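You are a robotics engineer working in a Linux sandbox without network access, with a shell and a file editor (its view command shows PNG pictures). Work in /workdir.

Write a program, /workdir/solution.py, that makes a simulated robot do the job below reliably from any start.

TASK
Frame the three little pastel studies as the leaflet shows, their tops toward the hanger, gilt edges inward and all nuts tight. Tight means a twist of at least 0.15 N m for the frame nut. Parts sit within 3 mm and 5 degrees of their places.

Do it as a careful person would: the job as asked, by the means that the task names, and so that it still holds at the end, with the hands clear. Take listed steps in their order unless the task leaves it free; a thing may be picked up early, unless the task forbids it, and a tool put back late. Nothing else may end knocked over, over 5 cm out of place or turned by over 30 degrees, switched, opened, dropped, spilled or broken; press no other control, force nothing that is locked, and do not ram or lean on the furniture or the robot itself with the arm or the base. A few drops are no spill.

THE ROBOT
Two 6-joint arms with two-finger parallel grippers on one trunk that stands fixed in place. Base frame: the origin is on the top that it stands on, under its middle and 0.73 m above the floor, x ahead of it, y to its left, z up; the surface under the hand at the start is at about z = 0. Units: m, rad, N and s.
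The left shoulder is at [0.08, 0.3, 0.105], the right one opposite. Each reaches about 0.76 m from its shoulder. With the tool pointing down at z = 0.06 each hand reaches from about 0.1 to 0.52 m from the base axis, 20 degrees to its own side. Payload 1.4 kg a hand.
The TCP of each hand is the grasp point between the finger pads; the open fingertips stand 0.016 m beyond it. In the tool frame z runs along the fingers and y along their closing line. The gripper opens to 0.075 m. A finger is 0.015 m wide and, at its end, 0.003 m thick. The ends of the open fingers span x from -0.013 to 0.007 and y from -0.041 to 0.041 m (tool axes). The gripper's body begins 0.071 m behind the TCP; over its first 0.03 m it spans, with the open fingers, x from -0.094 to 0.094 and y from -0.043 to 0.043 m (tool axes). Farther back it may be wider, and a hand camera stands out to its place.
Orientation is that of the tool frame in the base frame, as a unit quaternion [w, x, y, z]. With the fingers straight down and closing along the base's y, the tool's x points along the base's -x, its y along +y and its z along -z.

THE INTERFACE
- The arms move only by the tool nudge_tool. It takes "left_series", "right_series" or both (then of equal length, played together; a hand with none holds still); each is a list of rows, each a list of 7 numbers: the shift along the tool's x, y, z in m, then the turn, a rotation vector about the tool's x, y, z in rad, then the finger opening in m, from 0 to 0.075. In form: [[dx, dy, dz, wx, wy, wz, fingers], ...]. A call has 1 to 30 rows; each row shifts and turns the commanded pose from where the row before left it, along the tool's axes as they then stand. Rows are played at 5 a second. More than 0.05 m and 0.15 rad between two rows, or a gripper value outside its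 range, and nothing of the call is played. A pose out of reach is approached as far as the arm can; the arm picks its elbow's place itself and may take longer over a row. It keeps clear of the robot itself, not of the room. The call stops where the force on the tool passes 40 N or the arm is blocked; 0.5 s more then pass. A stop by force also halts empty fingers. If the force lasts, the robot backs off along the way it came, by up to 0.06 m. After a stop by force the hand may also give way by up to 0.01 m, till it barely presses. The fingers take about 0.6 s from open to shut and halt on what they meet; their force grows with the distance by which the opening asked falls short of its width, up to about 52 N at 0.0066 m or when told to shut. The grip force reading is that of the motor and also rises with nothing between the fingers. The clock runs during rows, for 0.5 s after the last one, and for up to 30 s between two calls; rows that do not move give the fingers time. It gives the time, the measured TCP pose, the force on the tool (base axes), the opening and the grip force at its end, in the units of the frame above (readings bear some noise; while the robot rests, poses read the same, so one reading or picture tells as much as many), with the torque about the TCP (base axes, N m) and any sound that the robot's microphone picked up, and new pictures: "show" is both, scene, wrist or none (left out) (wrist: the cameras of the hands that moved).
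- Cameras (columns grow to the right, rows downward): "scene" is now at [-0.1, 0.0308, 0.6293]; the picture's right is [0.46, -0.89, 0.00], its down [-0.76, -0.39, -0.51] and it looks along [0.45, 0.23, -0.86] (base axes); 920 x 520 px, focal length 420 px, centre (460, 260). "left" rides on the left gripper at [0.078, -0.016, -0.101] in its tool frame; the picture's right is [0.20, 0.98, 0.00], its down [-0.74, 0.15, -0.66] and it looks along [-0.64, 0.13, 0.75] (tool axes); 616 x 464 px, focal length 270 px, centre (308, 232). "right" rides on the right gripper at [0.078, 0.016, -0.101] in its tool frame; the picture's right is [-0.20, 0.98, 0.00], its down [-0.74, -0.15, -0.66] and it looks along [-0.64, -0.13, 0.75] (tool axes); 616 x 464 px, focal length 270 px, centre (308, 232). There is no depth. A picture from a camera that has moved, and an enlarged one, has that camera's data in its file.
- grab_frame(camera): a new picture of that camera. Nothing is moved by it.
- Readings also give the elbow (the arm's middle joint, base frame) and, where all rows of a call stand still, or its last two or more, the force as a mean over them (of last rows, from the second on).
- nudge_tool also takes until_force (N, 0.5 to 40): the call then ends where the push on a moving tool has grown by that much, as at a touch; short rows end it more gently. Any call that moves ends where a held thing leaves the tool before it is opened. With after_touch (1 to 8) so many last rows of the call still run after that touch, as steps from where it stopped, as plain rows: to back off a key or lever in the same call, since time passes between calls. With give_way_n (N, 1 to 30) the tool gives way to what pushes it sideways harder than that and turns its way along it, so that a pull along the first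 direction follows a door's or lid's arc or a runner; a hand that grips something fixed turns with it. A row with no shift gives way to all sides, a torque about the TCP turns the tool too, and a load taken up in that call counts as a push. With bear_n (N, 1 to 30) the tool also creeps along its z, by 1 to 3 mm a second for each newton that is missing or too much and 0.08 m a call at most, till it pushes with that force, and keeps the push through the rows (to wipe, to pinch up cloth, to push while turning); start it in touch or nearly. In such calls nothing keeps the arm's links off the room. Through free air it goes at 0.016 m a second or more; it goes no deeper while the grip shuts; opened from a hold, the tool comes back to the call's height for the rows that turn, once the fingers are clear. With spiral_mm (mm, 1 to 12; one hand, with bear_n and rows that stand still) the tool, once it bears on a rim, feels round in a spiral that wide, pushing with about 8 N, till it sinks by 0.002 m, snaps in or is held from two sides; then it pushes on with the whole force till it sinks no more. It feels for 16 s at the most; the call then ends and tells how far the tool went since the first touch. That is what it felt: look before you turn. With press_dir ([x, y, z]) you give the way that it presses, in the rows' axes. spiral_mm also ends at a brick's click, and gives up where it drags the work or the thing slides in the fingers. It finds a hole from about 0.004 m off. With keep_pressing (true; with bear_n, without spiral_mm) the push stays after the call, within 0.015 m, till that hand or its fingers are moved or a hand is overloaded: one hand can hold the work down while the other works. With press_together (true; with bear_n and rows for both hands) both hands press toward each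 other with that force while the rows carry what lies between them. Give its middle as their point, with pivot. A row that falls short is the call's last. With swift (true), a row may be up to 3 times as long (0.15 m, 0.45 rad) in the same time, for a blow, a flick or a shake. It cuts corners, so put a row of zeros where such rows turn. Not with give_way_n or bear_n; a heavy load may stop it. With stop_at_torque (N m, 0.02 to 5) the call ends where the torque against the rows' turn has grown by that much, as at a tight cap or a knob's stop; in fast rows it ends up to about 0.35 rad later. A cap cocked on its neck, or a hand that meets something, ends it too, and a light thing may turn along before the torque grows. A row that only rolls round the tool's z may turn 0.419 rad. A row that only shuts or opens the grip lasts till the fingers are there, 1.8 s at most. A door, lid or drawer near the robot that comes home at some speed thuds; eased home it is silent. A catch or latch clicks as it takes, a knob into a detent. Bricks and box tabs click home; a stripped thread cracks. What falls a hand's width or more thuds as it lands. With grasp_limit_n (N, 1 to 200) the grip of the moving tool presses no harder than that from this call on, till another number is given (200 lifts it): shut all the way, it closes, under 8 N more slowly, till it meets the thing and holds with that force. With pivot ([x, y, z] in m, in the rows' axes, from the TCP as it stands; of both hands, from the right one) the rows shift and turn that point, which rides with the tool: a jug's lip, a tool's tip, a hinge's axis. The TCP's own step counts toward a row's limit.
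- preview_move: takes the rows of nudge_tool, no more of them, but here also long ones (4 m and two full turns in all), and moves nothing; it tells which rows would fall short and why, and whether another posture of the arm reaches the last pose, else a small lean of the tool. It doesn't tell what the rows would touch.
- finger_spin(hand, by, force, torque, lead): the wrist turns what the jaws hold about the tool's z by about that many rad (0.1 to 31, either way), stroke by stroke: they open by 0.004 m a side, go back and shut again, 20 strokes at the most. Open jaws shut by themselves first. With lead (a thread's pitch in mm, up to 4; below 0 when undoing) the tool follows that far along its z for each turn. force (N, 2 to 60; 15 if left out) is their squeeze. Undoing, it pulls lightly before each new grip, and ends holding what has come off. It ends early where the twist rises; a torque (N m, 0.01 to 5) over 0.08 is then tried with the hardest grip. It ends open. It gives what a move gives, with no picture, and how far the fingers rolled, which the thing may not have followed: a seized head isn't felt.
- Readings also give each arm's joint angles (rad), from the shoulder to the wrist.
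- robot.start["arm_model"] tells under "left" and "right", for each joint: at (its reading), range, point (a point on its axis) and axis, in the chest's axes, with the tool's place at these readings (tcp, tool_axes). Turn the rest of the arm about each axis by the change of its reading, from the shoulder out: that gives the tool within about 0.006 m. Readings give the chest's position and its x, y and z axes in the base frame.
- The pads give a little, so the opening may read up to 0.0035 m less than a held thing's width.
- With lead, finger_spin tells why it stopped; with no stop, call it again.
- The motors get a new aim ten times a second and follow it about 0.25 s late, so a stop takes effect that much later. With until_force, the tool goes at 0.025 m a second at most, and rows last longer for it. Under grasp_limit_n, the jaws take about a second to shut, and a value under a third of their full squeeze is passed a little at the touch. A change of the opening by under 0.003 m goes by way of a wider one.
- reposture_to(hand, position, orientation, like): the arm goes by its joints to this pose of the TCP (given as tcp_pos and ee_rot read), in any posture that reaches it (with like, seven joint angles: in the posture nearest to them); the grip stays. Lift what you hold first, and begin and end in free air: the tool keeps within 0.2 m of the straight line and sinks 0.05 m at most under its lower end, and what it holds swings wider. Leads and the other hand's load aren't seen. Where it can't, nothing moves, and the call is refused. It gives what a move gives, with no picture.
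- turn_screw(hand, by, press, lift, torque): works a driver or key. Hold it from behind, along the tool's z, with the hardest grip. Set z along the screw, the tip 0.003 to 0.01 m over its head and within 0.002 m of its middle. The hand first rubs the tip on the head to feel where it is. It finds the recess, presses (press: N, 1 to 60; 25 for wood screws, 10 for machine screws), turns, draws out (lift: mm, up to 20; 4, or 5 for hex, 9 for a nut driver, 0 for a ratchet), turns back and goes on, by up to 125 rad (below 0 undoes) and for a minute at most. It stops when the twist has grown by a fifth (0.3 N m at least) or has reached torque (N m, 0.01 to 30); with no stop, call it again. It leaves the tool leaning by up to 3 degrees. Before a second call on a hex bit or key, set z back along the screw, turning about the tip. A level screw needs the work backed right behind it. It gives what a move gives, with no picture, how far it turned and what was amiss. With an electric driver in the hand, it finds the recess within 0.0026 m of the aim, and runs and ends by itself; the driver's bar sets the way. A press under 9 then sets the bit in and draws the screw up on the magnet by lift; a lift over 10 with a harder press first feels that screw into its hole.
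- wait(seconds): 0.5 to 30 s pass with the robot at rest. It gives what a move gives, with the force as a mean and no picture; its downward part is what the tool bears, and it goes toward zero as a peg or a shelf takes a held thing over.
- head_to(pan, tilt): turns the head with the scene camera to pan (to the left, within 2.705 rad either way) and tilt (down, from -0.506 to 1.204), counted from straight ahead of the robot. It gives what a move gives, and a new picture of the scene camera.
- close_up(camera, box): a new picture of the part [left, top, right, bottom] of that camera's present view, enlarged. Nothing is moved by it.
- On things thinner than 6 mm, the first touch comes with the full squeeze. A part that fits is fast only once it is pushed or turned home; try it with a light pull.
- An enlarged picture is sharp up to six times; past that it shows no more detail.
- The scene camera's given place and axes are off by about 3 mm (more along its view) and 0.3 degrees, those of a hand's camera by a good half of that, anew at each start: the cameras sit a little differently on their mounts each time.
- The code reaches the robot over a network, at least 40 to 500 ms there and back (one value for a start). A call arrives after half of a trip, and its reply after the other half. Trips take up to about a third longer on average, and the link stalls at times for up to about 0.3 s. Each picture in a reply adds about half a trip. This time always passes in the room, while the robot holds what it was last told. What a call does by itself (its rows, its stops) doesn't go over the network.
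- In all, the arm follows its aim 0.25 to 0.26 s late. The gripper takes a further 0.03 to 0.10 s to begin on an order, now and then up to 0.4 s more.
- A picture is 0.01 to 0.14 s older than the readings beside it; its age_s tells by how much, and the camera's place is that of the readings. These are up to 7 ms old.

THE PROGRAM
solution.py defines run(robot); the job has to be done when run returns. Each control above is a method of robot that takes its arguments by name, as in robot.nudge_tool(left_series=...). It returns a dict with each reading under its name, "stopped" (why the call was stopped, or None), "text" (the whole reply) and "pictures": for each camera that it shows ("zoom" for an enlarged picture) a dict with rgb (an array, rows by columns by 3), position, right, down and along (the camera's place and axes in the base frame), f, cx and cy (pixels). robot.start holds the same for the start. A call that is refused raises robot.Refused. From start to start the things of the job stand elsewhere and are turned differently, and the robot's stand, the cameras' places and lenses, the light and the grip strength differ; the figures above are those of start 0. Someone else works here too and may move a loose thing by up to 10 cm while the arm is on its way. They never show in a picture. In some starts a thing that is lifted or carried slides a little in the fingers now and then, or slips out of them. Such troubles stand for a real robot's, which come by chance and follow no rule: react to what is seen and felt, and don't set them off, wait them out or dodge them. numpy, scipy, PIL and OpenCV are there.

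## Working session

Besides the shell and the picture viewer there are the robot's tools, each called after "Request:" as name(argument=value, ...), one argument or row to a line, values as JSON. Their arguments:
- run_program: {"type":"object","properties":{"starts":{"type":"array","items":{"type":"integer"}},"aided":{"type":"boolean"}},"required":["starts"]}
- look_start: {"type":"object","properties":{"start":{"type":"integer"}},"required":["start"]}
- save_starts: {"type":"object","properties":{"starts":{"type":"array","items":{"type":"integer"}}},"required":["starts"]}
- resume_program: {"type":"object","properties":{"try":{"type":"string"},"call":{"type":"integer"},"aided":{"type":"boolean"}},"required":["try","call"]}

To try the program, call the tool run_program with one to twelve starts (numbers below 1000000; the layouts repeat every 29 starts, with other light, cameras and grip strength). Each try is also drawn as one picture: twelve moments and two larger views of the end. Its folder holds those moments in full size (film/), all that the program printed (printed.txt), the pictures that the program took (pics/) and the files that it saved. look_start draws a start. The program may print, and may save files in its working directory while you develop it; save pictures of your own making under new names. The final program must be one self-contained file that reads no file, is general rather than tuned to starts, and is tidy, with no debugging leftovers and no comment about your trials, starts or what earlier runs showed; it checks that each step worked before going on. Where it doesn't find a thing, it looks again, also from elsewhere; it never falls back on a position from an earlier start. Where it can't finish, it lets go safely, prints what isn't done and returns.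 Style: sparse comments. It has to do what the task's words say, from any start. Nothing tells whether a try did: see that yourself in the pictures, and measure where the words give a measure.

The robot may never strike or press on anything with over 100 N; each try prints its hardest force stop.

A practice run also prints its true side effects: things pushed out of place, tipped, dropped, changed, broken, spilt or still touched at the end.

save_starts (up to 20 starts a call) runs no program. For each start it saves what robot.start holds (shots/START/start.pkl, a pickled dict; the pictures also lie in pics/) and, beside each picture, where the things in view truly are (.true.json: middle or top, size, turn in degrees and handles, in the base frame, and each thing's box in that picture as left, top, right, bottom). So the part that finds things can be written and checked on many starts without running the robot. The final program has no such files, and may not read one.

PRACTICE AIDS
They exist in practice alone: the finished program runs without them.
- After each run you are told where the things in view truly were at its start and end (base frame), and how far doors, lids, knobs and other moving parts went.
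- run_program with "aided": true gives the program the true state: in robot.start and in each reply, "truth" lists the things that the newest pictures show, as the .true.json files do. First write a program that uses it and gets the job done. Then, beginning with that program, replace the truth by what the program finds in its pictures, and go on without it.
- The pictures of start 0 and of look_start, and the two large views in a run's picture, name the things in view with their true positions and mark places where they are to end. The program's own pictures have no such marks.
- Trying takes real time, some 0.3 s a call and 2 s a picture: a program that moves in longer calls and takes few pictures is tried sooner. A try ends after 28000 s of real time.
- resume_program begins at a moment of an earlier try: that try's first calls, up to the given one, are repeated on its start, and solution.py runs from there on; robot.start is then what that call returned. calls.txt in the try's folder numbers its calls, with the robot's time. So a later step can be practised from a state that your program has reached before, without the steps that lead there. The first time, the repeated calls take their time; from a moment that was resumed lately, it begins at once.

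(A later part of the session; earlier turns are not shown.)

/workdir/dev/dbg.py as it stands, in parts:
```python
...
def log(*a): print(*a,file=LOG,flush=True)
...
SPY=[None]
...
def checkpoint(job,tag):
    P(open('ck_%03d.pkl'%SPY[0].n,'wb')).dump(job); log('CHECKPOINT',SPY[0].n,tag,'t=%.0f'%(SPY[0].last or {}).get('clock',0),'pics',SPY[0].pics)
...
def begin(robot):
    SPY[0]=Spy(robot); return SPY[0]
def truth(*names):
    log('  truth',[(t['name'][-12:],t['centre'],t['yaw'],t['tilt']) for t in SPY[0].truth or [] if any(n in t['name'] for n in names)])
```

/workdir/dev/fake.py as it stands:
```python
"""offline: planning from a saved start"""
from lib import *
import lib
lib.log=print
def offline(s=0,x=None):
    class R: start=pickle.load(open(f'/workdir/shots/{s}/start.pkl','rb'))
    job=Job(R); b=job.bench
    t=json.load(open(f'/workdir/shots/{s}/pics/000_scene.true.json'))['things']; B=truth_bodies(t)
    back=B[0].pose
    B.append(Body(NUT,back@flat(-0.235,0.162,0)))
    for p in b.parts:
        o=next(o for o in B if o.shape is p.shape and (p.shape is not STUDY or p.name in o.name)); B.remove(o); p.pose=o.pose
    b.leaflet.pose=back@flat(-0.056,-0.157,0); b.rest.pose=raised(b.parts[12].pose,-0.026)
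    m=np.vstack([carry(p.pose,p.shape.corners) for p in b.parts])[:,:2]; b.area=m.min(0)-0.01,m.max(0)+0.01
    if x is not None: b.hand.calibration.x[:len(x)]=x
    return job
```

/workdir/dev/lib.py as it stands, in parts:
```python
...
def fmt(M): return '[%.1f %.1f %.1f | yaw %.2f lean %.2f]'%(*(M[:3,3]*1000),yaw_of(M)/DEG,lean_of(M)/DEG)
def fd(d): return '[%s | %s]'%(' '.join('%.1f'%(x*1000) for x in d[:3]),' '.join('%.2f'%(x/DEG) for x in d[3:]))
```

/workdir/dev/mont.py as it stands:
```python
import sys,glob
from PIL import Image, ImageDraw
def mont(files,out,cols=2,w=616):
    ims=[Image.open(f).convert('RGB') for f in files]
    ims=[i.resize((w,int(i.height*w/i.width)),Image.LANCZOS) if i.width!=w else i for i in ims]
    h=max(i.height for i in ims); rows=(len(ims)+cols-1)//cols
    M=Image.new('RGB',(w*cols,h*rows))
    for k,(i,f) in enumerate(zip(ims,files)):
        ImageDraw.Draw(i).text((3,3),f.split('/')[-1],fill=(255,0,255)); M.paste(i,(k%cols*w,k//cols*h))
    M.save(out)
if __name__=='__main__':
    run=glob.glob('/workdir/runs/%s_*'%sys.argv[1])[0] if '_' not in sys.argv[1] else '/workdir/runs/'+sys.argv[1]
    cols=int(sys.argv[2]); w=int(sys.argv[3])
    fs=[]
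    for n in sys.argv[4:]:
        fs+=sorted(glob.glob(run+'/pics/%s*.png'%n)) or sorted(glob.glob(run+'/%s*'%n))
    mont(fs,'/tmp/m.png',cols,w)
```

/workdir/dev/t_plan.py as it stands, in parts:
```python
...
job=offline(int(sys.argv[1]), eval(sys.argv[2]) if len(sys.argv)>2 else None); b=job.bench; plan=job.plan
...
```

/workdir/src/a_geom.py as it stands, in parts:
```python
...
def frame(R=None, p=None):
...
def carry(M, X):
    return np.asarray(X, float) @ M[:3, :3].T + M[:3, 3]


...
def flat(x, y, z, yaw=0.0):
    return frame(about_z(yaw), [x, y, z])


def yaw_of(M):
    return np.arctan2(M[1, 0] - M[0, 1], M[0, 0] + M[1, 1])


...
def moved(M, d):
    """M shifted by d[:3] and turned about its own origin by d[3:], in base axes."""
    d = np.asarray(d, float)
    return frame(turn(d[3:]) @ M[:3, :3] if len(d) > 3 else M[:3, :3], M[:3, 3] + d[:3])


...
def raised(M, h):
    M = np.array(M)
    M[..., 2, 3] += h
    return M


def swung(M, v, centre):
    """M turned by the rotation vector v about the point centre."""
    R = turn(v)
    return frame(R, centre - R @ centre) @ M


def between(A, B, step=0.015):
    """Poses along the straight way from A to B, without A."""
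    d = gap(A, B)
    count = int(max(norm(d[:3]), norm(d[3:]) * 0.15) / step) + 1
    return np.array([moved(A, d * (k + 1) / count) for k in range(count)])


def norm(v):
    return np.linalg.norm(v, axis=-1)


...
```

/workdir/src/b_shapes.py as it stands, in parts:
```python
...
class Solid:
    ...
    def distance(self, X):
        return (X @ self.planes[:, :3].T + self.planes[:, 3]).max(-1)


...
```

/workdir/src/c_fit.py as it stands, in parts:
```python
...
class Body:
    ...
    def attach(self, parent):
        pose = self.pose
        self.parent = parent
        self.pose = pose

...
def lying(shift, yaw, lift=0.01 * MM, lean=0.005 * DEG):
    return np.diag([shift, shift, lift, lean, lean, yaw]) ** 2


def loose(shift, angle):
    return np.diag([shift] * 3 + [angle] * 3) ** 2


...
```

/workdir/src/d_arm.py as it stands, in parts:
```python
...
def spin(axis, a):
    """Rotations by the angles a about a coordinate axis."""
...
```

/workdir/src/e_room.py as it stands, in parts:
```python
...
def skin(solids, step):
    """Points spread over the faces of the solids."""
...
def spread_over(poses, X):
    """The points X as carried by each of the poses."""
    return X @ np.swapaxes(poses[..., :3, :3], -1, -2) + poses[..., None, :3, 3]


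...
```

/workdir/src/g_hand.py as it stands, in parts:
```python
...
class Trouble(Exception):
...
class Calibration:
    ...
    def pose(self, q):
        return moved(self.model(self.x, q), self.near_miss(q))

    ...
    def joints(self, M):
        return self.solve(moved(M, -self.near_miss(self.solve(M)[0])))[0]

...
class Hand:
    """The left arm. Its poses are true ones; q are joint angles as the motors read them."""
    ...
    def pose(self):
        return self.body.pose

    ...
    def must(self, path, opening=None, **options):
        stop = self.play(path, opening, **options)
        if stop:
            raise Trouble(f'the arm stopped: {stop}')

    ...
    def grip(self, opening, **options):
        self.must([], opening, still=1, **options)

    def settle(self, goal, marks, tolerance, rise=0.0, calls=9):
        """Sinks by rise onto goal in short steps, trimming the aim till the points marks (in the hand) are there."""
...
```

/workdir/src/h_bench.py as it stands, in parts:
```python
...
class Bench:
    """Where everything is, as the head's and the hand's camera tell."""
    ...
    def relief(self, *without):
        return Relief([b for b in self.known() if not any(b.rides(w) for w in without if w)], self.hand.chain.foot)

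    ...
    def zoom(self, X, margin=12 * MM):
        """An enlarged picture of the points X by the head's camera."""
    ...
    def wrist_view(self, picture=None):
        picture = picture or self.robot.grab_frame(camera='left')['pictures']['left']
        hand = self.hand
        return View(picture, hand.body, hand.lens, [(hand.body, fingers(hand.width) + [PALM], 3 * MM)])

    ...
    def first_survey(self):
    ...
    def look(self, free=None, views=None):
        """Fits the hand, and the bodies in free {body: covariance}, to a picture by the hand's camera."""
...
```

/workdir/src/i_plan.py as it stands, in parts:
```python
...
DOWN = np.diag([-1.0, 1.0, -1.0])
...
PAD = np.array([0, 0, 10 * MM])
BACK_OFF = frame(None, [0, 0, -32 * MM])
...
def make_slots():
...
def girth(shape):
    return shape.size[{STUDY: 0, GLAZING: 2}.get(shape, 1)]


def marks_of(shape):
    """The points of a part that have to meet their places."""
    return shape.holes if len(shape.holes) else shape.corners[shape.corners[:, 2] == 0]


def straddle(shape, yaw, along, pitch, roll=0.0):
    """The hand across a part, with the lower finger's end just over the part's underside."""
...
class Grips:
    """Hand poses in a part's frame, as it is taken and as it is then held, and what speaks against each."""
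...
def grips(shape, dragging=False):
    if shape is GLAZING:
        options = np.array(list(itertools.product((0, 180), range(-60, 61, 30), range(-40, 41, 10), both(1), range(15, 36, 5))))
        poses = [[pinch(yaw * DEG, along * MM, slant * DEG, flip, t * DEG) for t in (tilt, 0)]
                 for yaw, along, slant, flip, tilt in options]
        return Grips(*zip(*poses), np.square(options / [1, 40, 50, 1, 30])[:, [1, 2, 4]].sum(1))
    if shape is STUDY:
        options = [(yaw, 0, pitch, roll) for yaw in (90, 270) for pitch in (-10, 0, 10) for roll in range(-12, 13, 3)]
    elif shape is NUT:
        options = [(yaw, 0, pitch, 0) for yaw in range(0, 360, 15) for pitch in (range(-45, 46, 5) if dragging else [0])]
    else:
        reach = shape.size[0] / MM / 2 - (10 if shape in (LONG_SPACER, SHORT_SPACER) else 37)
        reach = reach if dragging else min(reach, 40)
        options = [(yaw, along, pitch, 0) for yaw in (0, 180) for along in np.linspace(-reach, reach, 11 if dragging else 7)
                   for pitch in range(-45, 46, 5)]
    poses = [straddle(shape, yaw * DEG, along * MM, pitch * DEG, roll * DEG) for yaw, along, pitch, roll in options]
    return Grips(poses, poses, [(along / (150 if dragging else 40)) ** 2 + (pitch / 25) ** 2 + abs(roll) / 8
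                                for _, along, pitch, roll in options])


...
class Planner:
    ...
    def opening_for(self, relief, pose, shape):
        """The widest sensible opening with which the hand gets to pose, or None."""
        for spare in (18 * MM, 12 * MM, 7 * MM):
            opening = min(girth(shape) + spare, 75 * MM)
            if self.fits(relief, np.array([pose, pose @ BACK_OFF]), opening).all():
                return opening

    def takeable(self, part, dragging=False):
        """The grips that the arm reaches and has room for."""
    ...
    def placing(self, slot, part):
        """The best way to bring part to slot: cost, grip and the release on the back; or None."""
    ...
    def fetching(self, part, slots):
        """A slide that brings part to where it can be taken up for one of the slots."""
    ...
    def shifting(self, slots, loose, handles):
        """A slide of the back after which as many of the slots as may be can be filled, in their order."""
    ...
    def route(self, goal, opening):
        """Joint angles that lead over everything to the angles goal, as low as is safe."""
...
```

```bash
cd /workdir; python3 - <<'EOF'
s=open('/workdir/src/i_plan.py').read()
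s=s.replace("""    poses = [straddle(shape, yaw * DEG, along * MM, pitch * DEG, roll * DEG) for yaw, along, pitch, roll in options]
    return Grips(poses, poses, [(along / (150 if dragging else 40)) ** 2 + (pitch / 25) ** 2 + abs(roll) / 8
                                for _, along, pitch, roll in options])
""","""    poses = np.array([straddle(shape, yaw * DEG, along * MM, pitch * DEG, roll * DEG) for yaw, along, pitch, roll in options])
    costs = [(along / (150 if dragging else 40)) ** 2 + (pitch / 25) ** 2 + abs(roll) / 8 for _, along, pitch, roll in options]
    X = spread_over(poses, skin([PALM, LENS, STRUT], 8 * MM))
    return Grips(poses, poses, costs)[np.min([solid.distance(X) for solid in shape.solids], 0).min(1) > 5 * MM]
""")
open('/workdir/src/i_plan.py','w').write(s)
EOF
cat > src/j_job.py <<'EOF'
# ---------------------------------------------------------------- the job

class Job:
    def __init__(self, robot):
        self.bench = Bench(robot)
        self.hand, self.plan, self.slots = self.bench.hand, Planner(self.bench), make_slots()

    def travel(self, goal, opening=None):
        hand = self.hand
        hand.trim = np.zeros(6)
        wide = hand.width if self.bench.held else max(hand.width, opening or 0)
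        hand.must(self.plan.route(hand.calibration.joints(goal), wide), opening, step=(25 if self.bench.held else 40) * MM)

    def warm_up(self):
        """A few looks from safely high up, to learn the arm's errors."""
        hand = self.hand
        for yaw, pitch, reach in ((0, 0, 0.3), (-80, 0, 0.27), (0, 25, 0.45), (80, 0, 0.35)):
            spot = np.r_[hand.chain.foot[:2] + reach * np.array([0.97, -0.24]), 0.125]
            q = hand.calibration.joints(frame(spin(2, yaw * DEG) @ spin(1, -pitch * DEG) @ DOWN, spot))
            hand.must([np.clip(q, hand.chain.low + 2 * DEG, hand.chain.high - 2 * DEG)])
            self.bench.look()

    def reach_for(self, part, grip, load):
        """Brings the open fingers round part, which rides on load or is it."""
        bench, hand = self.bench, self.hand
        opening = self.plan.opening_for(bench.relief(part), part.pose @ grip.taken, part.shape)
        if not opening:
            raise Trouble(f'no room for the fingers at the {part.name}')
        self.travel(part.pose @ grip.taken @ BACK_OFF, opening)
        bench.look({load: lying(2 * MM, 1 * DEG)}, [bench.wrist_view(), bench.zoom(carry(load.pose, load.shape.corners))])
        if part.support < 0.55:
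            raise Trouble(f'the {part.name} is not where it was')
        goal = part.pose @ grip.taken
        hand.go(between(hand.pose, raised(goal, 4 * MM)), step=10 * MM)
        hand.settle(goal, PAD[None], 1.2 * MM, 4 * MM, 5)
        log('around', part.name, fd(gap(goal, hand.pose)))

    def take(self, part, grip, load=None):
        """Shuts the fingers on part; load is what then comes along."""
        bench, hand, load = self.bench, self.hand, load or part
        self.reach_for(part, grip, load)
        hand.grip(0)
        log('grip', part.name, hand.width, fd(gap(part.pose @ grip.held, hand.pose)))
        if abs(hand.width - girth(part.shape) + 1 * MM) > 4 * MM:
            raise Trouble(f'missed the {part.name}')
        if part is load:
            across = part.pose[:3, 0 if part.shape is STUDY else 1]
            if part.shape is not NUT:
                axis = np.cross(across, hand.pose[:3, 1]) * np.sign(across @ hand.pose[:3, 1])
                part.pose = swung(part.pose, axis, carry(hand.pose, PAD))
            middle = carry(inv(hand.pose) @ part.pose, UP * part.shape.size[2] / 2)
            part.pose = moved(part.pose, -hand.pose[:3, 1] * middle[1] * 0.5)
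        load.attach(hand.body)
        bench.held = load

    def let_go(self, part, spare=7 * MM):
        """Opens the fingers and draws them out."""
        bench, hand = self.bench, self.hand
        if bench.held:
            bench.held.attach(None)
            bench.held = None
        hand.grip(girth(part.shape) + spare)
        hand.go(between(hand.pose, hand.pose @ BACK_OFF), step=12 * MM)

    def slide(self, load, part, grip, end):
        """Holds part and leads load over the mat to end."""
        bench, hand = self.bench, self.hand
        self.take(part, grip, load)
        load.attach(None)
        hold = inv(part.pose) @ hand.pose
        for _ in range(8):
            load.pose = flat(*load.pose[:2, 3], MAT, yaw_of(load.pose))
            left = gap(load.pose, end)
            way = norm(left[:2]) + abs(left[5]) * load.shape.size[0] / 2
            log('sliding', load.name, fmt(load.pose), 'left', fd(left), hand.force, hand.torque, hand.width)
            if way < (5 if load is bench.back else 12) * MM:
                break
            leg = moved(load.pose, left * min(1, (0.05 if load is bench.back else 0.15) / way))
            before, aims = hand.pose, [M @ inv(load.pose) @ hand.pose for M in between(load.pose, leg)]
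            hand.go([raised(M, (part.pose @ hold)[2, 3] - M[2, 3]) for M in aims], step=8 * MM)
            load.pose = hand.pose @ inv(before) @ load.pose
            load.pose = flat(*load.pose[:2, 3], MAT, yaw_of(load.pose))
            bench.look({load: lying(3 * MM, 3 * DEG)}, [bench.wrist_view(), bench.zoom(carry(load.pose, load.shape.corners))])
            if load.support < 0.55 or abs(hand.width - girth(part.shape)) > 5 * MM:
                raise Trouble(f'the {load.name} did not follow')
        self.let_go(part)
        bench.look({load: lying(2 * MM, 1.5 * DEG)}, [bench.wrist_view(), bench.zoom(carry(load.pose, load.shape.corners))])

    def inspect(self, slot, doubt=1.0):
        """Measures the held part against the back with both cameras."""
        bench, part = self.bench, self.bench.held
        spots = np.vstack([carry(part.pose, part.shape.corners), carry(bench.back.pose @ slot.poses[0], part.shape.corners)])
        views = [bench.wrist_view(), bench.zoom(spots)]
        for scale in (doubt, 4):
            before = part.local
            support, cov = bench.look({bench.back: lying(0.7 * MM * scale, 0.3 * DEG * scale),
                                       part: loose(2 * MM * scale, 2 * DEG * scale)}, views)
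            if part.support > 0.65 and support > 0.65:
                return
            part.local = before
        raise Trouble(f'lost sight of the {part.name} in the hand')

    def hand_for(self, pose):
        return pose @ inv(self.bench.held.local)

    def bring_over(self, slot, place, height, tolerance):
        """Brings the held part to that height over the pose place, which is given in the back's frame."""
        bench, hand, part = self.bench, self.hand, self.bench.held
        over = lambda h: self.hand_for(raised(bench.back.pose @ place, height + h))
        self.travel(over(8 * MM))
        for attempt in range(4):
            self.inspect(slot, 1.5 if attempt == 0 else 0.6)
            marks = carry(part.local, marks_of(part.shape))
            miss = carry(hand.pose, marks) - carry(over(0), marks)
            log('over', slot.name, (miss * 1000).round(1).tolist())
            if attempt and norm(miss[:, :2]).max() < 2 * tolerance and np.abs(miss[:, 2]).max() < 2 * MM:
                return
            hand.settle(over(0), marks, tolerance, 0 if attempt else 6 * MM)

    def seat_study(self, slot, place):
        bench, hand, part = self.bench, self.hand, self.bench.held
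        inward = np.sign(place[:3, 2] * [1, 1, 0])
        start = moved(place, -2 * MM * inward)
        self.bring_over(slot, start, slot.entry + 3 * MM, 0.7 * MM)
        at = lambda M, h: self.hand_for(raised(bench.back.pose @ M, h))
        hand.go([at(start, -1.5 * MM)], step=2 * MM)
        log('down', fd(gap(bench.back.pose @ place, part.pose)), hand.force)
        for push in (2.0, 3.5, 5.0):
            hand.go([at(moved(place, push * MM * inward), -1.5 * MM)], step=1.5 * MM)
            reached = (inv(bench.back.pose) @ part.pose)[:3, 3] - place[:3, 3]
            log('slid', fd(gap(bench.back.pose @ place, part.pose)), hand.force)
            if (reached * inward)[:2].min() > 0.3 * MM:
                break

    def thread(self, slot, place):
        bench, hand, part = self.bench, self.hand, self.bench.held
        self.bring_over(slot, place, slot.entry + 3 * MM, 0.5 * MM)
        at = lambda h: self.hand_for(raised(bench.back.pose @ place, h))
        for h in (1, -1, -3, -5, -7, -9):
            hand.go([at(slot.entry + h * MM)], step=2.5 * MM)
            log('entering', h, ((carry(part.pose, marks_of(part.shape)) - carry(raised(bench.back.pose @ place, slot.entry), marks_of(part.shape))) * 1000).round(1).tolist(), hand.force)
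        self.inspect(slot)
        log('entered', ((carry(part.pose, marks_of(part.shape)) - carry(raised(bench.back.pose @ place, slot.entry), marks_of(part.shape))) * 1000).round(1).tolist(), hand.force)
        truth(part.name, 'back')
        if part.pose[2, 3] > MAT + place[2, 3] + slot.entry - 4 * MM:
            raise Trouble('not entered')
        hand.go(between(hand.pose, at(-2 * MM)), step=5 * MM)
        log('down', fd(gap(at(0), hand.pose)), hand.force)

    def place(self, slot, part, grip, place):
        bench, hand = self.bench, self.hand
        self.take(part, grip)
        hand.go([raised(hand.pose, 12 * MM)], step=8 * MM)
        (self.seat_study if part.shape is STUDY else self.thread)(slot, place)
        self.let_go(part)
        nominal = min(slot.poses, key=lambda M: norm(gap(M, place)))
        part.parent, part.local = bench.back, nominal
        spots = carry(bench.back.pose, BACK.corners)
        bench.look({bench.back: lying(2 * MM, 1 * DEG), part: loose(1.5 * MM, 2 * DEG)}, [bench.wrist_view(), bench.zoom(spots)])
        miss = carry(part.local, marks_of(part.shape)) - carry(nominal, marks_of(part.shape))
        log('SEATED?', slot.name, fd(gap(nominal, part.local)), (miss * 1000).round(1).tolist(), part.support)
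        if part.support > 0.6 and miss[:, 2].max() < 1.6 * MM and norm(miss[:, :2]).max() < 2.2 * MM:
            slot.part, part.local = part, flat(*part.local[:2, 3], nominal[2, 3], yaw_of(part.local))

    def next_step(self):
        """Fills one of the slots that are due, or else makes that possible."""
        bench, plan = self.bench, self.plan
        slots = [slot for slot in self.slots if not slot.part]
        due = [slot for slot in slots if slot.stage == slots[0].stage]
        spare = [p for p in bench.parts[1:] if all(slot.part is not p for slot in self.slots)]
        ways = [(way, slot, part) for slot in due for part in spare if part.name == slot.name
                for way in [plan.placing(slot, part)] if way]
        best = min(ways, key=lambda w: w[0][0], default=None)
        if not best or best[0][0] > 3:
            for part in spare:
                mine = [slot for slot in due if slot.name == part.name]
                if mine and part.shape is not GLAZING and plan.takeable(part).costs.min(initial=np.inf) > 2.5:
                    way = plan.fetching(part, mine)
                    if way:
                        log('PLAN fetch', part.name, fmt(part.pose), fmt(way[2]), fmt(way[1].taken))
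                        return self.slide(part, *way)
        if best:
            (cost, grip, place), slot, part = best
            log('PLAN place', slot.name, cost, fmt(grip.taken), fmt(place))
            return self.place(slot, part, grip, place)
        handles = [slot.part for slot in self.slots if slot.part and slot.shape in (LONG_SPACER, LONG_MOULDING, SHORT_MOULDING)]
        way = plan.shifting(slots, spare, handles)
        if not way:
            raise Trouble(f'no way to bring the {due[0].name} to its place')
        log('PLAN shift', fmt(bench.back.pose), fmt(way[2]), way[0].name, fmt(way[0].local), fmt(way[1].taken))
        self.slide(bench.back, *way)
EOF
python3 - <<'EOF'
s=open('/workdir/dev/dbg.py').read()
s+='''lib.truth=truth
MOVES=open('moves.txt','w')
_play=Hand.play
def play2(self,path,opening=None,**kw):
    a0,q0=self.aim,self.q
    r=_play(self,path,opening,**kw)
    prev=path[-2] if len(path)>1 else a0
    print(json.dumps(dict(n=SPY[0].n,a0=list(a0),q0=list(q0),prev=list(prev),a=list(self.aim),q=list(self.q),f=list(self.force),t=list(self.torque),w=self.width,step=kw.get('step',0.035),by=sys._getframe(2).f_code.co_name+'/'+sys._getframe(3).f_code.co_name)),file=MOVES,flush=True)
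    return r
Hand.play=play2
import traceback
def steps(job,n,until=None):
    for k in range(n):
        open_=[s for s in job.slots if not s.part]
        if not open_ or until is not None and open_[0].stage>until: break
        try: job.next_step()
        except Trouble as t:
            log('TROUBLE',t); log(traceback.format_exc()[-600:]); checkpoint(job,'trouble'); return
        checkpoint(job,'step')
'''
open('/workdir/dev/dbg.py','w').write(s)
EOF
cat > solution.py <<'EOF'
import sys; sys.path.insert(0,'/workdir/dev')
from dbg import *
def run(robot):
    robot=begin(robot); job=Job(robot); b=job.bench; h=b.hand
    b.first_survey(); job.warm_up(); checkpoint(job,'warm')
    steps(job,12,2)
EOF
cd dev; python3 t_plan.py 6 | cut -c1-200
```

```text
place pear [-74.0 0.0 9.0 | yaw 0.00 lean 0.00] cost 0.00 grip [0.0 0.0 21.5 | yaw 0.00 lean 180.00] 0.2s
place hill [74.0 0.0 9.0 | yaw 0.00 lean 0.00] cost 0.61 grip [0.0 0.0 21.5 | yaw 0.00 lean 180.00] 0.0s
place birch [0.0 0.0 9.0 | yaw 0.00 lean 0.00] cost 1.12 grip [-1.6 0.0 23.0 | yaw 90.00 lean 171.00] 0.0s
place long spacer [0.0 -68.0 12.0 | yaw 0.00 lean 0.00] cost 5.21 grip [47.1 -0.0 19.3 | yaw 180.00 lean 135.00] 0.3s
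slide long spacer [753.0 250.0 9.0 | yaw 178.00 lean 0.00] -> [556.9 274.7 9.0 | yaw 166.88 lean 0.00] by long spacer [753.0 250.0 9.0 | yaw 178.00 lean 0.00] [130.0 -0.0 20.7 | yaw 180.00 lean 150.00
place long spacer [0.0 68.0 12.0 | yaw 0.00 lean 0.00] cost 0.40 grip [2.6 -0.0 21.0 | yaw 180.00 lean 165.00] 0.0s
place short spacer [-125.0 0.0 12.0 | yaw 90.00 lean 0.00] cost 0.00 grip [0.0 0.0 20.0 | yaw 0.00 lean 180.00] 0.1s
slide back [519.4 149.5 9.0 | yaw -2.00 lean 0.00] -> [518.7 162.8 9.0 | yaw 43.57 lean 0.00] by long spacer [0.0 68.0 12.0 | yaw 180.00 lean 0.00] [1.7 -0.0 20.8 | yaw 180.00 lean 170.00] 3.5s
place short spacer [125.0 0.0 12.0 | yaw 90.00 lean 0.00] cost 1.92 grip [-31.7 0.0 20.7 | yaw 0.00 lean 150.00] 0.0s
place glazing [0.0 0.0 30.0 | yaw 0.00 lean 0.00] cost 1.40 grip [1.4 -71.5 -3.0 | yaw -19.08 lean 124.39] 0.0s
place long moulding [0.0 68.0 33.0 | yaw 180.00 lean 0.00] cost 1.42 grip [29.3 0.0 20.2 | yaw 0.00 lean 165.00] 0.1s
place long moulding [0.0 -68.0 33.0 | yaw 0.00 lean 0.00] cost 2.29 grip [-18.3 0.0 19.2 | yaw 180.00 lean 150.00] 0.0s
place short moulding [-125.0 0.0 33.0 | yaw -90.00 lean 0.00] cost 0.16 grip [-1.7 0.0 20.8 | yaw 0.00 lean 170.00] 0.1s
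slide back [518.7 162.8 9.0 | yaw 43.57 lean 0.00] -> [361.0 163.0 9.0 | yaw 53.98 lean 0.00] by long moulding [0.0 68.0 33.0 | yaw 180.00 lean 0.00] [41.7 -0.0 20.5 | yaw 180.00 lean 175.00] 1.0s
place short moulding [125.0 0.0 33.0 | yaw 90.00 lean 0.00] cost 0.04 grip [0.9 -0.0 20.5 | yaw 180.00 lean 175.00] 0.0s
place nut [-125.0 68.0 47.0 | yaw 0.00 lean 0.00] cost 0.00 grip [0.0 0.0 21.5 | yaw 0.00 lean 180.00] 0.1s
slide nut [706.0 202.0 9.0 | yaw 178.00 lean 0.00] -> [582.9 296.7 9.0 | yaw 178.00 lean 0.00] by nut [706.0 202.0 9.0 | yaw 178.00 lean 0.00] [6.8 -1.8 20.8 | yaw 165.00 lean 135.00] 0.7s
slide nut [582.9 296.7 9.0 | yaw 178.00 lean 0.00] -> [506.0 295.6 9.0 | yaw 178.00 lean 0.00] by nut [582.9 296.7 9.0 | yaw 178.00 lean 0.00] [3.4 -0.0 22.5 | yaw 180.00 lean 160.00] 0.5s
place nut [125.0 68.0 47.0 | yaw 0.00 lean 0.00] cost 0.01 grip [0.0 0.0 21.5 | yaw 0.00 lean 180.00] 0.0s
stuck ['nut', 'nut']
```

Request:
run_program(
  starts=[0,6,14],
  aided=true,
)

```text
start 0: the program ran to its end; ended at 258 s after 191 calls; force stops 0; side effects: none; picture: runs/013_start0/film.png
truly, at the start (base frame, m): frame back middle [0.501, 0.146, 0.039], turned -179.0 degrees; little hill study middle [0.386, 0.298, 0.017], turned -179.0 degrees; little birch study middle [0.542, 0.3, 0.017], turned -179.0 degrees; little pear study middle [0.464, 0.299, 0.017], turned -179.0 degrees; long spacer middle [0.729, 0.319, 0.018], turned -179.0 degrees; short spacer middle [0.21, 0.074, 0.018], turned -89.0 degrees; long moulding middle [0.322, 0.14, 0.016], turned -89.0 degrees; short moulding middle [0.208, 0.244, 0.016], turned -89.0 degrees; long spacer middle [0.73, 0.271, 0.018], turned -179.0 degrees; short spacer middle [0.155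, 0.073, 0.018], turned -89.0 degrees; long moulding middle [0.266, 0.14, 0.016], turned -89.0 degrees; short moulding middle [0.153, 0.243, 0.016], turned -89.0 degrees; glazing sheet middle [0.753, 0.046, 0.036], turned -89.0 degrees; frame nut middle [0.746, 0.221, 0.016], turned -179.0 degrees; frame nut middle [0.686, 0.22, 0.016], turned -179.0 degrees; frame nut middle [0.319, 0.315, 0.016], turned -179.0 degrees
truly, at the end (base frame, m): frame back middle [0.501, 0.146, 0.039], turned -179.0 degrees; little hill study middle [0.575, 0.158, 0.026], turned -179.0 degrees; little birch study middle [0.501, 0.158, 0.026], turned -179.0 degrees; little pear study middle [0.426, 0.156, 0.026], turned -179.0 degrees; long spacer middle [0.729, 0.319, 0.018], turned -179.0 degrees; short spacer middle [0.21, 0.074, 0.018], turned -89.0 degrees; long moulding middle [0.322, 0.14, 0.016], turned -89.0 degrees; short moulding middle [0.208, 0.244, 0.016], turned -89.0 degrees; long spacer middle [0.5, 0.229, 0.068], turned -178.0 degrees; short spacer middle [0.155, 0.073, 0.018], turned -89.0 degrees; long moulding middle [0.266, 0.14, 0.016], turned -89.0 degrees; short moulding middle [0.153, 0.243, 0.016], turned -89.0 degrees; glazing sheet middle [0.753, 0.046, 0.036], turned -89.0 degrees; frame nut middle [0.745, 0.221, 0.016], turned -179.0 degrees; frame nut middle [0.685, 0.22, 0.016], turned -179.0 degrees; frame nut middle [0.319, 0.315, 0.016], turned -179.0 degrees

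start 6: the program ran to its end; ended at 147 s after 132 calls; force stops 0; side effects: pf long spacer1 is still touched; picture: runs/013_start6/film.png
truly, at the start (base frame, m): frame back middle [0.519, 0.138, 0.039], turned 178.0 degrees; little hill study middle [0.412, 0.295, 0.017], turned 178.0 degrees; little birch study middle [0.568, 0.289, 0.017], turned 178.0 degrees; little pear study middle [0.49, 0.292, 0.017], turned 178.0 degrees; long spacer middle [0.755, 0.298, 0.018], turned 178.0 degrees; short spacer middle [0.224, 0.08, 0.018], turned -92.0 degrees; long moulding middle [0.339, 0.141, 0.016], turned -92.0 degrees; short moulding middle [0.231, 0.25, 0.016], turned -92.0 degrees; long spacer middle [0.753, 0.25, 0.018], turned 178.0 degrees; short spacer middle [0.169, 0.082, 0.018], turned -92.0 degrees; long moulding middle [0.283, 0.143, 0.016], turned -92.0 degrees; short moulding middle [0.176, 0.252, 0.016], turned -92.0 degrees; glazing sheet middle [0.765, 0.025, 0.036], turned -92.0 degrees; frame nut middle [0.766, 0.2, 0.016], turned 178.0 degrees; frame nut middle [0.706, 0.202, 0.016], turned 178.0 degrees; frame nut middle [0.345, 0.316, 0.016], turned 178.0 degrees
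truly, at the end (base frame, m): frame back middle [0.519, 0.138, 0.039], turned 178.0 degrees; little hill study middle [0.593, 0.146, 0.026], turned 178.0 degrees; little birch study middle [0.519, 0.149, 0.026], turned 178.0 degrees; little pear study middle [0.446, 0.153, 0.026], turned 178.0 degrees; long spacer middle [0.755, 0.298, 0.018], turned 178.0 degrees; short spacer middle [0.224, 0.08, 0.018], turned -92.0 degrees; long moulding middle [0.339, 0.141, 0.016], turned -92.0 degrees; short moulding middle [0.231, 0.25, 0.016], turned -92.0 degrees; long spacer middle [0.534, 0.216, 0.098], turned 178.0 degrees; short spacer middle [0.169, 0.082, 0.018], turned -92.0 degrees; long moulding middle [0.283, 0.143, 0.016], turned -92.0 degrees; short moulding middle [0.176, 0.252, 0.016], turned -92.0 degrees; glazing sheet middle [0.765, 0.025, 0.036], turned -92.0 degrees; frame nut middle [0.766, 0.2, 0.016], turned 178.0 degrees; frame nut middle [0.706, 0.202, 0.016], turned 178.0 degrees; frame nut middle [0.345, 0.316, 0.016], turned 178.0 degrees

start 14: the program ran to its end; ended at 180 s after 178 calls; force stops 0; side effects: pf long spacer1 is still touched; picture: runs/013_start14/film.png
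truly, at the start (base frame, m): frame back middle [0.524, 0.135, 0.039], turned 179.0 degrees; little hill study middle [0.413, 0.29, 0.017], turned 179.0 degrees; little birch study middle [0.569, 0.288, 0.017], turned 179.0 degrees; little pear study middle [0.491, 0.289, 0.017], turned 179.0 degrees; long spacer middle [0.756, 0.302, 0.018], turned 179.0 degrees; short spacer middle [0.231, 0.071, 0.018], turned -91.0 degrees; long moulding middle [0.344, 0.134, 0.016], turned -91.0 degrees; short moulding middle [0.233, 0.241, 0.016], turned -91.0 degrees; long spacer middle [0.756, 0.254, 0.018], turned 179.0 degrees; short spacer middle [0.176, 0.071, 0.018], turned -91.0 degrees; long moulding middle [0.288, 0.135, 0.016], turned -91.0 degrees; short moulding middle [0.178, 0.241, 0.016], turned -91.0 degrees; glazing sheet middle [0.772, 0.028, 0.036], turned -91.0 degrees; frame nut middle [0.77, 0.203, 0.016], turned 179.0 degrees; frame nut middle [0.71, 0.204, 0.016], turned 179.0 degrees; frame nut middle [0.346, 0.309, 0.016], turned 179.0 degrees
truly, at the end (base frame, m): frame back middle [0.524, 0.135, 0.039], turned 179.0 degrees; little hill study middle [0.598, 0.146, 0.026], turned 179.0 degrees; little birch study middle [0.523, 0.146, 0.026], turned 179.0 degrees; little pear study middle [0.45, 0.148, 0.026], turned 179.0 degrees; long spacer middle [0.756, 0.302, 0.018], turned 179.0 degrees; short spacer middle [0.231, 0.071, 0.018], turned -91.0 degrees; long moulding middle [0.344, 0.134, 0.016], turned -91.0 degrees; short moulding middle [0.233, 0.241, 0.016], turned -91.0 degrees; long spacer middle [0.526, 0.215, 0.076], turned 180.0 degrees; short spacer middle [0.176, 0.071, 0.018], turned -91.0 degrees; long moulding middle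 [0.288, 0.135, 0.016], turned -91.0 degrees; short moulding middle [0.178, 0.241, 0.016], turned -91.0 degrees; glazing sheet middle [0.772, 0.028, 0.036], turned -91.0 degrees; frame nut middle [0.77, 0.203, 0.016], turned 179.0 degrees; frame nut middle [0.71, 0.204, 0.016], turned 179.0 degrees; frame nut middle [0.346, 0.309, 0.016], turned 179.0 degrees
```

```bash
cd /workdir; for s in 0 6 14; do echo == $s; grep -v '^ fit\|^      ' runs/013_start$s/log.txt | cut -c1-200 | awk '/PLAN fetch/{p=1} p||/SEATED|CHECK/'; done
```

```text
== 0
CHECKPOINT 13 warm t=0 pics 8
SEATED? pear [-0.9 -0.8 -0.7 | -0.10 0.88 -0.54] [[-1.3, -0.6, -0.3], [-0.5, -0.6, -0.4], [-1.3, -1.1, -1.1], [-0.5, -1.1, -1.2]] 0.8266794325546221
CHECKPOINT 37 step t=0 pics 16
SEATED? hill [-1.0 -0.7 0.1 | 0.02 0.46 0.07] [[-0.9, -0.7, 0.3], [-1.0, -0.7, 0.3], [-0.9, -0.7, -0.2], [-1.0, -0.7, -0.1]] 0.8698402852775853
CHECKPOINT 65 step t=0 pics 24
SEATED? birch [-0.7 -0.4 -0.0 | -0.87 0.29 0.50] [[-0.3, -0.6, 0.7], [-1.1, -0.7, -0.6], [-0.3, -0.2, 0.5], [-1.1, -0.2, -0.8]] 0.9047880840409651
CHECKPOINT 105 step t=0 pics 36
PLAN fetch long spacer [732.7 265.4 9.0 | yaw -179.62 lean 0.00] [548.5 265.6 9.0 | yaw 179.09 lean 0.00] [129.2 -0.0 20.9 | yaw 180.00 lean 155.00]
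around long spacer [0.9 0.6 -0.4 | 0.09 0.02 0.10]
grip long spacer 0.0196 [0.3 0.5 -1.2 | 0.24 0.02 -0.07]
sliding long spacer [732.9 265.5 9.0 | yaw -179.65 lean 0.00] left [-184.3 0.1 -0.0 | 0.00 0.00 -1.26] [1.9 0.  0.4] [-0.01  0.01 -0.02] 0.0196
sliding long spacer [589.3 269.7 9.0 | yaw 179.42 lean 0.00] left [-40.8 -4.1 -0.0 | 0.00 0.00 -0.33] [ 2.9  1.  -0.2] [-0.11  0.06  0.  ] 0.0196
sliding long spacer [552.5 269.1 9.0 | yaw 179.24 lean 0.00] left [-4.0 -3.5 -0.0 | 0.00 0.00 -0.15] [ 3.3 -0.4  1.4] [-0.02  0.14 -0.01] 0.0196
CHECKPOINT 124 step t=0 pics 44
PLAN place long spacer 0.3388002843099631 [15.1 -0.0 20.8 | yaw 180.00 lean 170.00] [0.0 68.0 12.0 | yaw 180.00 lean 0.00]
around long spacer [0.0 0.2 0.9 | -0.00 -0.11 -0.04]
grip long spacer 0.0192 [0.0 0.0 -0.3 | 0.01 0.06 -0.04]
over long spacer [[-1.0, -2.7, 7.0], [-1.0, 0.6, 7.2]]
over long spacer [[1.3, 0.4, 2.0], [1.3, -0.2, 0.7]]
over long spacer [[1.5, 0.4, 1.7], [1.5, 0.2, -1.6]]
over long spacer [[1.1, 0.3, 1.5], [1.2, -0.1, -2.3]]
entering 1 [[-0.7, 0.8, 1.9], [-0.7, 0.3, 2.7]] [-0.1 -0.2  3.8]
entering -1 [[-0.4, 0.3, 2.6], [-0.4, -0.0, 2.1]] [ 6.6 -0.4  5.7]
entering -3 [[-0.4, 0.3, 2.5], [-0.4, -0.0, 2.0]] [ 7.3 -1.6  6.7]
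entering -5 [[-1.3, 0.9, -2.6], [-1.3, 0.1, -2.1]] [-8.6  0.9 -0.4]
entering -7 [[-0.8, 0.2, -2.4], [-0.8, -0.1, -2.9]] [ 3.5 -0.4  3.5]
entering -9 [[-0.6, 0.1, -4.6], [-0.6, -0.2, -5.1]] [ 1.9 -0.8  4. ]
entered [[-1.9, 0.9, 1.3], [-1.6, -0.2, -11.9]] [ 1.9 -0.8  4. ]
  truth [('frame back', [0.501, 0.146, 0.039], -179.0, 0), ('long spacer', [0.729, 0.319, 0.018], -179.0, 0), ('long spacer', [0.499, 0.227, 0.071], -179.0, 4)]
down [-1.9 0.3 36.9 | -0.21 -2.99 0.30] [-0.8  0.7 15.8]
SEATED? long spacer [-0.1 4.9 1.6 | -3.17 0.23 1.10] [[-0.1, 7.3, 1.0], [-0.1, 2.5, 2.1]] 0.3357699179950059
CHECKPOINT 188 step t=0 pics 58
PLAN place long spacer 0.2711811620914692 [15.1 -0.0 20.8 | yaw 180.00 lean 170.00] [0.0 68.0 12.0 | yaw 180.00 lean 0.00]
TROUBLE the long spacer is not where it was
 65, in steps
    try: job.next_step()
  File "/workdir/src/j_job.py", line 185, in next_step
    return self.place(slot, part, grip, place)
  File "/workdir/src/j_job.py", line 152, in place
    self.take(part, grip)
    ~~~~~~~~~^^^^^^^^^^^^
  File "/workdir/src/j_job.py", line 41, in take
    self.reach_for(part, grip, load)
    ~~~~~~~~~~~~~~^^^^^^^^^^^^^^^^^^
  File "/workdir/src/j_job.py", line 32, in reach_for
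    raise Trouble(f'the {part.name} is not where it was')
lib.Trouble: the long spacer is not where it was

CHECKPOINT 191 trouble t=0 pics 60
== 6
CHECKPOINT 13 warm t=0 pics 8
SEATED? pear [0.8 0.5 -0.4 | -0.45 1.54 0.01] [[0.8, 0.5, 0.7], [0.8, 0.5, 0.0], [0.8, 0.5, -0.7], [0.8, 0.5, -1.4]] 0.9525650699647278
CHECKPOINT 36 step t=0 pics 16
SEATED? hill [-0.6 0.2 0.2 | -0.17 0.40 -0.34] [[-0.9, 0.3, 0.5], [-0.4, 0.3, 0.2], [-0.9, -0.0, 0.1], [-0.4, -0.0, -0.2]] 0.8748933524930924
CHECKPOINT 79 step t=0 pics 28
SEATED? birch [-0.7 -0.5 0.0 | -0.34 0.16 0.09] [[-0.7, -0.5, 0.4], [-0.8, -0.5, -0.1], [-0.7, -0.4, 0.2], [-0.8, -0.4, -0.3]] 0.8818821661832653
CHECKPOINT 101 step t=0 pics 36
PLAN fetch long spacer [754.2 255.5 9.0 | yaw 177.77 lean 0.00] [578.5 273.7 9.0 | yaw 178.05 lean 0.00] [129.2 -0.0 20.9 | yaw 180.00 lean 155.00]
around long spacer [-1.1 0.5 -0.8 | 0.36 -0.07 0.25]
grip long spacer 0.0194 [0.1 0.5 -0.2 | 0.24 -0.17 0.20]
sliding long spacer [754.3 256.3 9.0 | yaw 178.00 lean 0.00] left [-175.8 17.4 -0.0 | -0.00 -0.00 0.05] [3.9 0.  1.6] [0.02 0.09 0.01] 0.0194
sliding long spacer [608.4 268.7 9.0 | yaw 177.62 lean 0.00] left [-29.9 5.0 -0.0 | -0.00 -0.00 0.43] [ 4.6 -1.7  0. ] [0.   0.05 0.04] 0.0194
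sliding long spacer [582.2 273.6 9.0 | yaw 177.80 lean 0.00] left [-3.6 0.1 -0.0 | -0.00 -0.00 0.25] [ 6.8 -1.7  0.9] [0.01 0.02 0.04] 0.0194
CHECKPOINT 120 step t=0 pics 44
PLAN place long spacer 0.4024401151729354 [2.6 -0.0 21.0 | yaw 180.00 lean 165.00] [0.0 68.0 12.0 | yaw 180.00 lean 0.00]
around long spacer [0.7 0.3 1.9 | -0.21 -0.30 0.01]
grip long spacer 0.019 [1.1 0.6 0.8 | -0.10 -0.31 0.04]
TROUBLE lost sight of the long spacer in the hand
ot, place)
    ~~~~~~~~~~~~~~~~~~~~~~~~~~~~~~~~~~~~~~~~~~~~~~~~~~~~~~~~~^^^^^^^^^^^^^
  File "/workdir/src/j_job.py", line 137, in thread
    self.bring_over(slot, place, slot.entry + 3 * MM, 0.5 * MM)
    ~~~~~~~~~~~~~~~^^^^^^^^^^^^^^^^^^^^^^^^^^^^^^^^^^^^^^^^^^^^
  File "/workdir/src/j_job.py", line 112, in bring_over
    self.inspect(slot, 1.5 if attempt == 0 else 0.6)
    ~~~~~~~~~~~~^^^^^^^^^^^^^^^^^^^^^^^^^^^^^^^^^^^^
  File "/workdir/src/j_job.py", line 101, in inspect
    raise Trouble(f'lost sight of the {part.name} in the hand')
lib.Trouble: lost sight of the long spacer in the hand

CHECKPOINT 132 trouble t=0 pics 48
== 14
CHECKPOINT 13 warm t=0 pics 8
SEATED? pear [-0.1 0.0 1.1 | 1.04 0.27 0.24] [[0.1, -0.1, 0.5], [-0.2, -0.1, 2.0], [0.1, 0.1, 0.2], [-0.2, 0.1, 1.8]] 0.8368094866039246
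CHECKPOINT 43 step t=0 pics 16
SEATED? pear [0.2 0.4 0.2 | -0.04 0.76 -0.68] [[-0.3, 0.7, 0.6], [0.7, 0.7, 0.5], [-0.3, 0.1, -0.1], [0.7, 0.1, -0.1]] 0.9572823024714112
CHECKPOINT 68 step t=0 pics 24
SEATED? hill [-0.4 0.2 0.1 | -0.03 0.42 -0.44] [[-0.7, 0.4, 0.3], [-0.1, 0.4, 0.3], [-0.7, 0.0, -0.1], [-0.1, 0.0, -0.1]] 0.8738220573267897
CHECKPOINT 111 step t=0 pics 36
SEATED? birch [-1.0 -0.5 -0.1 | -0.61 0.19 0.06] [[-1.0, -0.6, 0.5], [-1.1, -0.6, -0.4], [-1.0, -0.5, 0.3], [-1.1, -0.5, -0.6]] 0.8985225514547849
CHECKPOINT 136 step t=0 pics 44
PLAN fetch long spacer [760.0 249.3 9.0 | yaw 179.02 lean 0.00] [568.8 281.7 9.0 | yaw 171.07 lean 0.00] [130.0 -0.0 20.7 | yaw 180.00 lean 150.00]
around long spacer [0.3 -1.1 2.0 | -0.27 -0.28 -0.06]
grip long spacer 0.0192 [0.7 -1.4 1.1 | -0.18 -0.46 -0.01]
sliding long spacer [760.2 248.5 9.0 | yaw 179.05 lean 0.00] left [-191.3 33.2 -0.0 | -0.00 -0.00 -7.98] [ 0.3 -0.1  0.5] [0.   0.08 0.04] 0.0192
sliding long spacer [631.7 271.5 9.0 | yaw 174.00 lean 0.00] left [-62.8 10.2 -0.0 | -0.00 -0.00 -2.93] [ 3.  -0.6  1.4] [0.02 0.15 0.07] 0.0192
sliding long spacer [574.1 283.2 9.0 | yaw 171.47 lean 0.00] left [-5.3 -1.5 -0.0 | -0.00 -0.00 -0.40] [-2.7 -1.7 -0.5] [ 0.   -0.02  0.11] 0.0192
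CHECKPOINT 153 step t=0 pics 52
PLAN place long spacer 0.37158745954092604 [2.6 -0.0 21.0 | yaw 180.00 lean 165.00] [0.0 68.0 12.0 | yaw 180.00 lean 0.00]
around long spacer [-0.0 0.5 -1.6 | 0.09 0.01 0.24]
grip long spacer 0.019 [0.8 0.1 -0.3 | 0.19 0.01 0.10]
over long spacer [[-1.8, -0.1, 1.4], [-1.7, 2.4, 6.9]]
over long spacer [[0.7, -0.2, 0.6], [0.7, 0.2, 0.5]]
entering 1 [[0.8, 0.9, 0.1], [0.8, -0.1, -0.2]] [3.1 0.3 0.6]
entering -1 [[1.4, 0.4, -0.0], [1.3, -0.6, -0.8]] [4.9 0.  2.2]
entering -3 [[1.2, 0.3, 0.1], [1.2, -0.6, -2.4]] [ 3.8 -0.7  1.5]
entering -5 [[1.0, -0.3, -0.8], [1.0, -0.6, -3.0]] [-5.7  2.1 -2.7]
entering -7 [[1.3, -0.2, -1.0], [1.3, -0.5, -3.2]] [-7.9  1.5 -0.8]
entering -9 [[1.1, -0.1, -1.0], [1.1, -0.6, -4.0]] [-8.6  2.4 -1.4]
entered [[1.6, 0.7, 0.4], [1.6, -0.3, -4.0]] [-8.6  2.4 -1.4]
  truth [('frame back', [0.524, 0.135, 0.039], 179.0, 0), ('long spacer', [0.756, 0.302, 0.018], 179.0, 0), ('long spacer', [0.526, 0.215, 0.076], 180.0, 2)]
TROUBLE not entered
Traceback (most recent call last):
  File "/workdir/dev/dbg.py", line 65, in steps
    try: job.next_step()
  File "/workdir/src/j_job.py", line 185, in next_step
    return self.place(slot, part, grip, place)
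  File "/workdir/src/j_job.py", line 154, in place
    (self.seat_study if part.shape is STUDY else self.thread)(slot, place)
    ~~~~~~~~~~~~~~~~~~~~~~~~~~~~~~~~~~~~~~~~~~~~~~~~~~~~~~~~~^^^^^^^^^^^^^
  File "/workdir/src/j_job.py", line 146, in thread
    raise Trouble('not entered')
lib.Trouble: not entered

CHECKPOINT 178 trouble t=0 pics 60
```

```bash
cd /workdir; ls runs/013_start0/f1[3-9]* runs/013_start6/f13*; grep -A4 'fit#132' runs/013_start6/log.txt | cut -c1-250; python3 dev/mont.py 013_start0 2 900 f17 f18; cp /tmp/m.png /tmp/m1.png; python3 dev/mont.py 013_start6 2 900 f132
```

```text
runs/013_start0/f135_0.jpg
runs/013_start0/f135_1.jpg
runs/013_start0/f146_0.jpg
runs/013_start0/f146_1.jpg
runs/013_start0/f157_0.jpg
runs/013_start0/f157_1.jpg
runs/013_start0/f166_0.jpg
runs/013_start0/f166_1.jpg
runs/013_start0/f183_0.jpg
runs/013_start0/f183_1.jpg
runs/013_start0/f188_0.jpg
runs/013_start0/f188_1.jpg
runs/013_start0/f191_0.jpg
runs/013_start0/f191_1.jpg
runs/013_start6/f132_0.jpg
runs/013_start6/f132_1.jpg
 fit#132 look reach 6 bbac:0.77/300 lspa:0.59/91 hhil:0.70/129 bbir:0.75/154 ppea:0.87/102 ggla:0.78/40 nnut:0.72/25 nnut:0.75/20
      hand moved [-1.6 -2.8 1.5 | -0.40 -0.06 0.77] sd [0.3 0.3 0.6 | 0.19 0.18 0.12] [515.5 222.0 96.8 | yaw -7.20 lean 166.49]
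      back moved [-0.1 -0.0 -0.0 | -0.00 0.00 -0.04] sd [0.1 0.0 0.0 | 0.00 0.00 0.03] [520.5 154.2 9.0 | yaw -2.22 lean 0.01]
      long spacer moved [2.6 -2.1 1.1 | -1.16 -0.40 0.03] sd [1.7 0.8 1.3 | 2.18 1.12 0.36] [518.9 219.2 76.1 | yaw 178.59 lean 2.30]
 fit#132 look reach 6 bbac:0.79/301 lspa:0.60/91 hhil:0.70/129 bbir:0.76/154 ppea:0.85/103 ggla:0.79/40 nnut:0.71/25 nnut:0.75/20
      hand moved [-0.7 -0.2 1.1 | -0.05 0.34 0.32] sd [0.3 0.3 0.6 | 0.19 0.17 0.12] [514.8 221.8 97.9 | yaw -7.49 lean 166.82]
      back moved [-0.0 -0.0 -0.0 | 0.00 0.00 0.00] sd [0.1 0.0 0.0 | 0.00 0.00 0.03] [520.5 154.2 9.0 | yaw -2.22 lean 0.01]
      long spacer moved [4.1 -3.0 2.6 | -2.57 -1.91 -0.43] sd [2.3 1.0 1.6 | 2.73 1.48 0.45] [519.5 218.2 78.6 | yaw 178.43 lean 3.27]
TROUBLE lost sight of the long spacer in the hand
```

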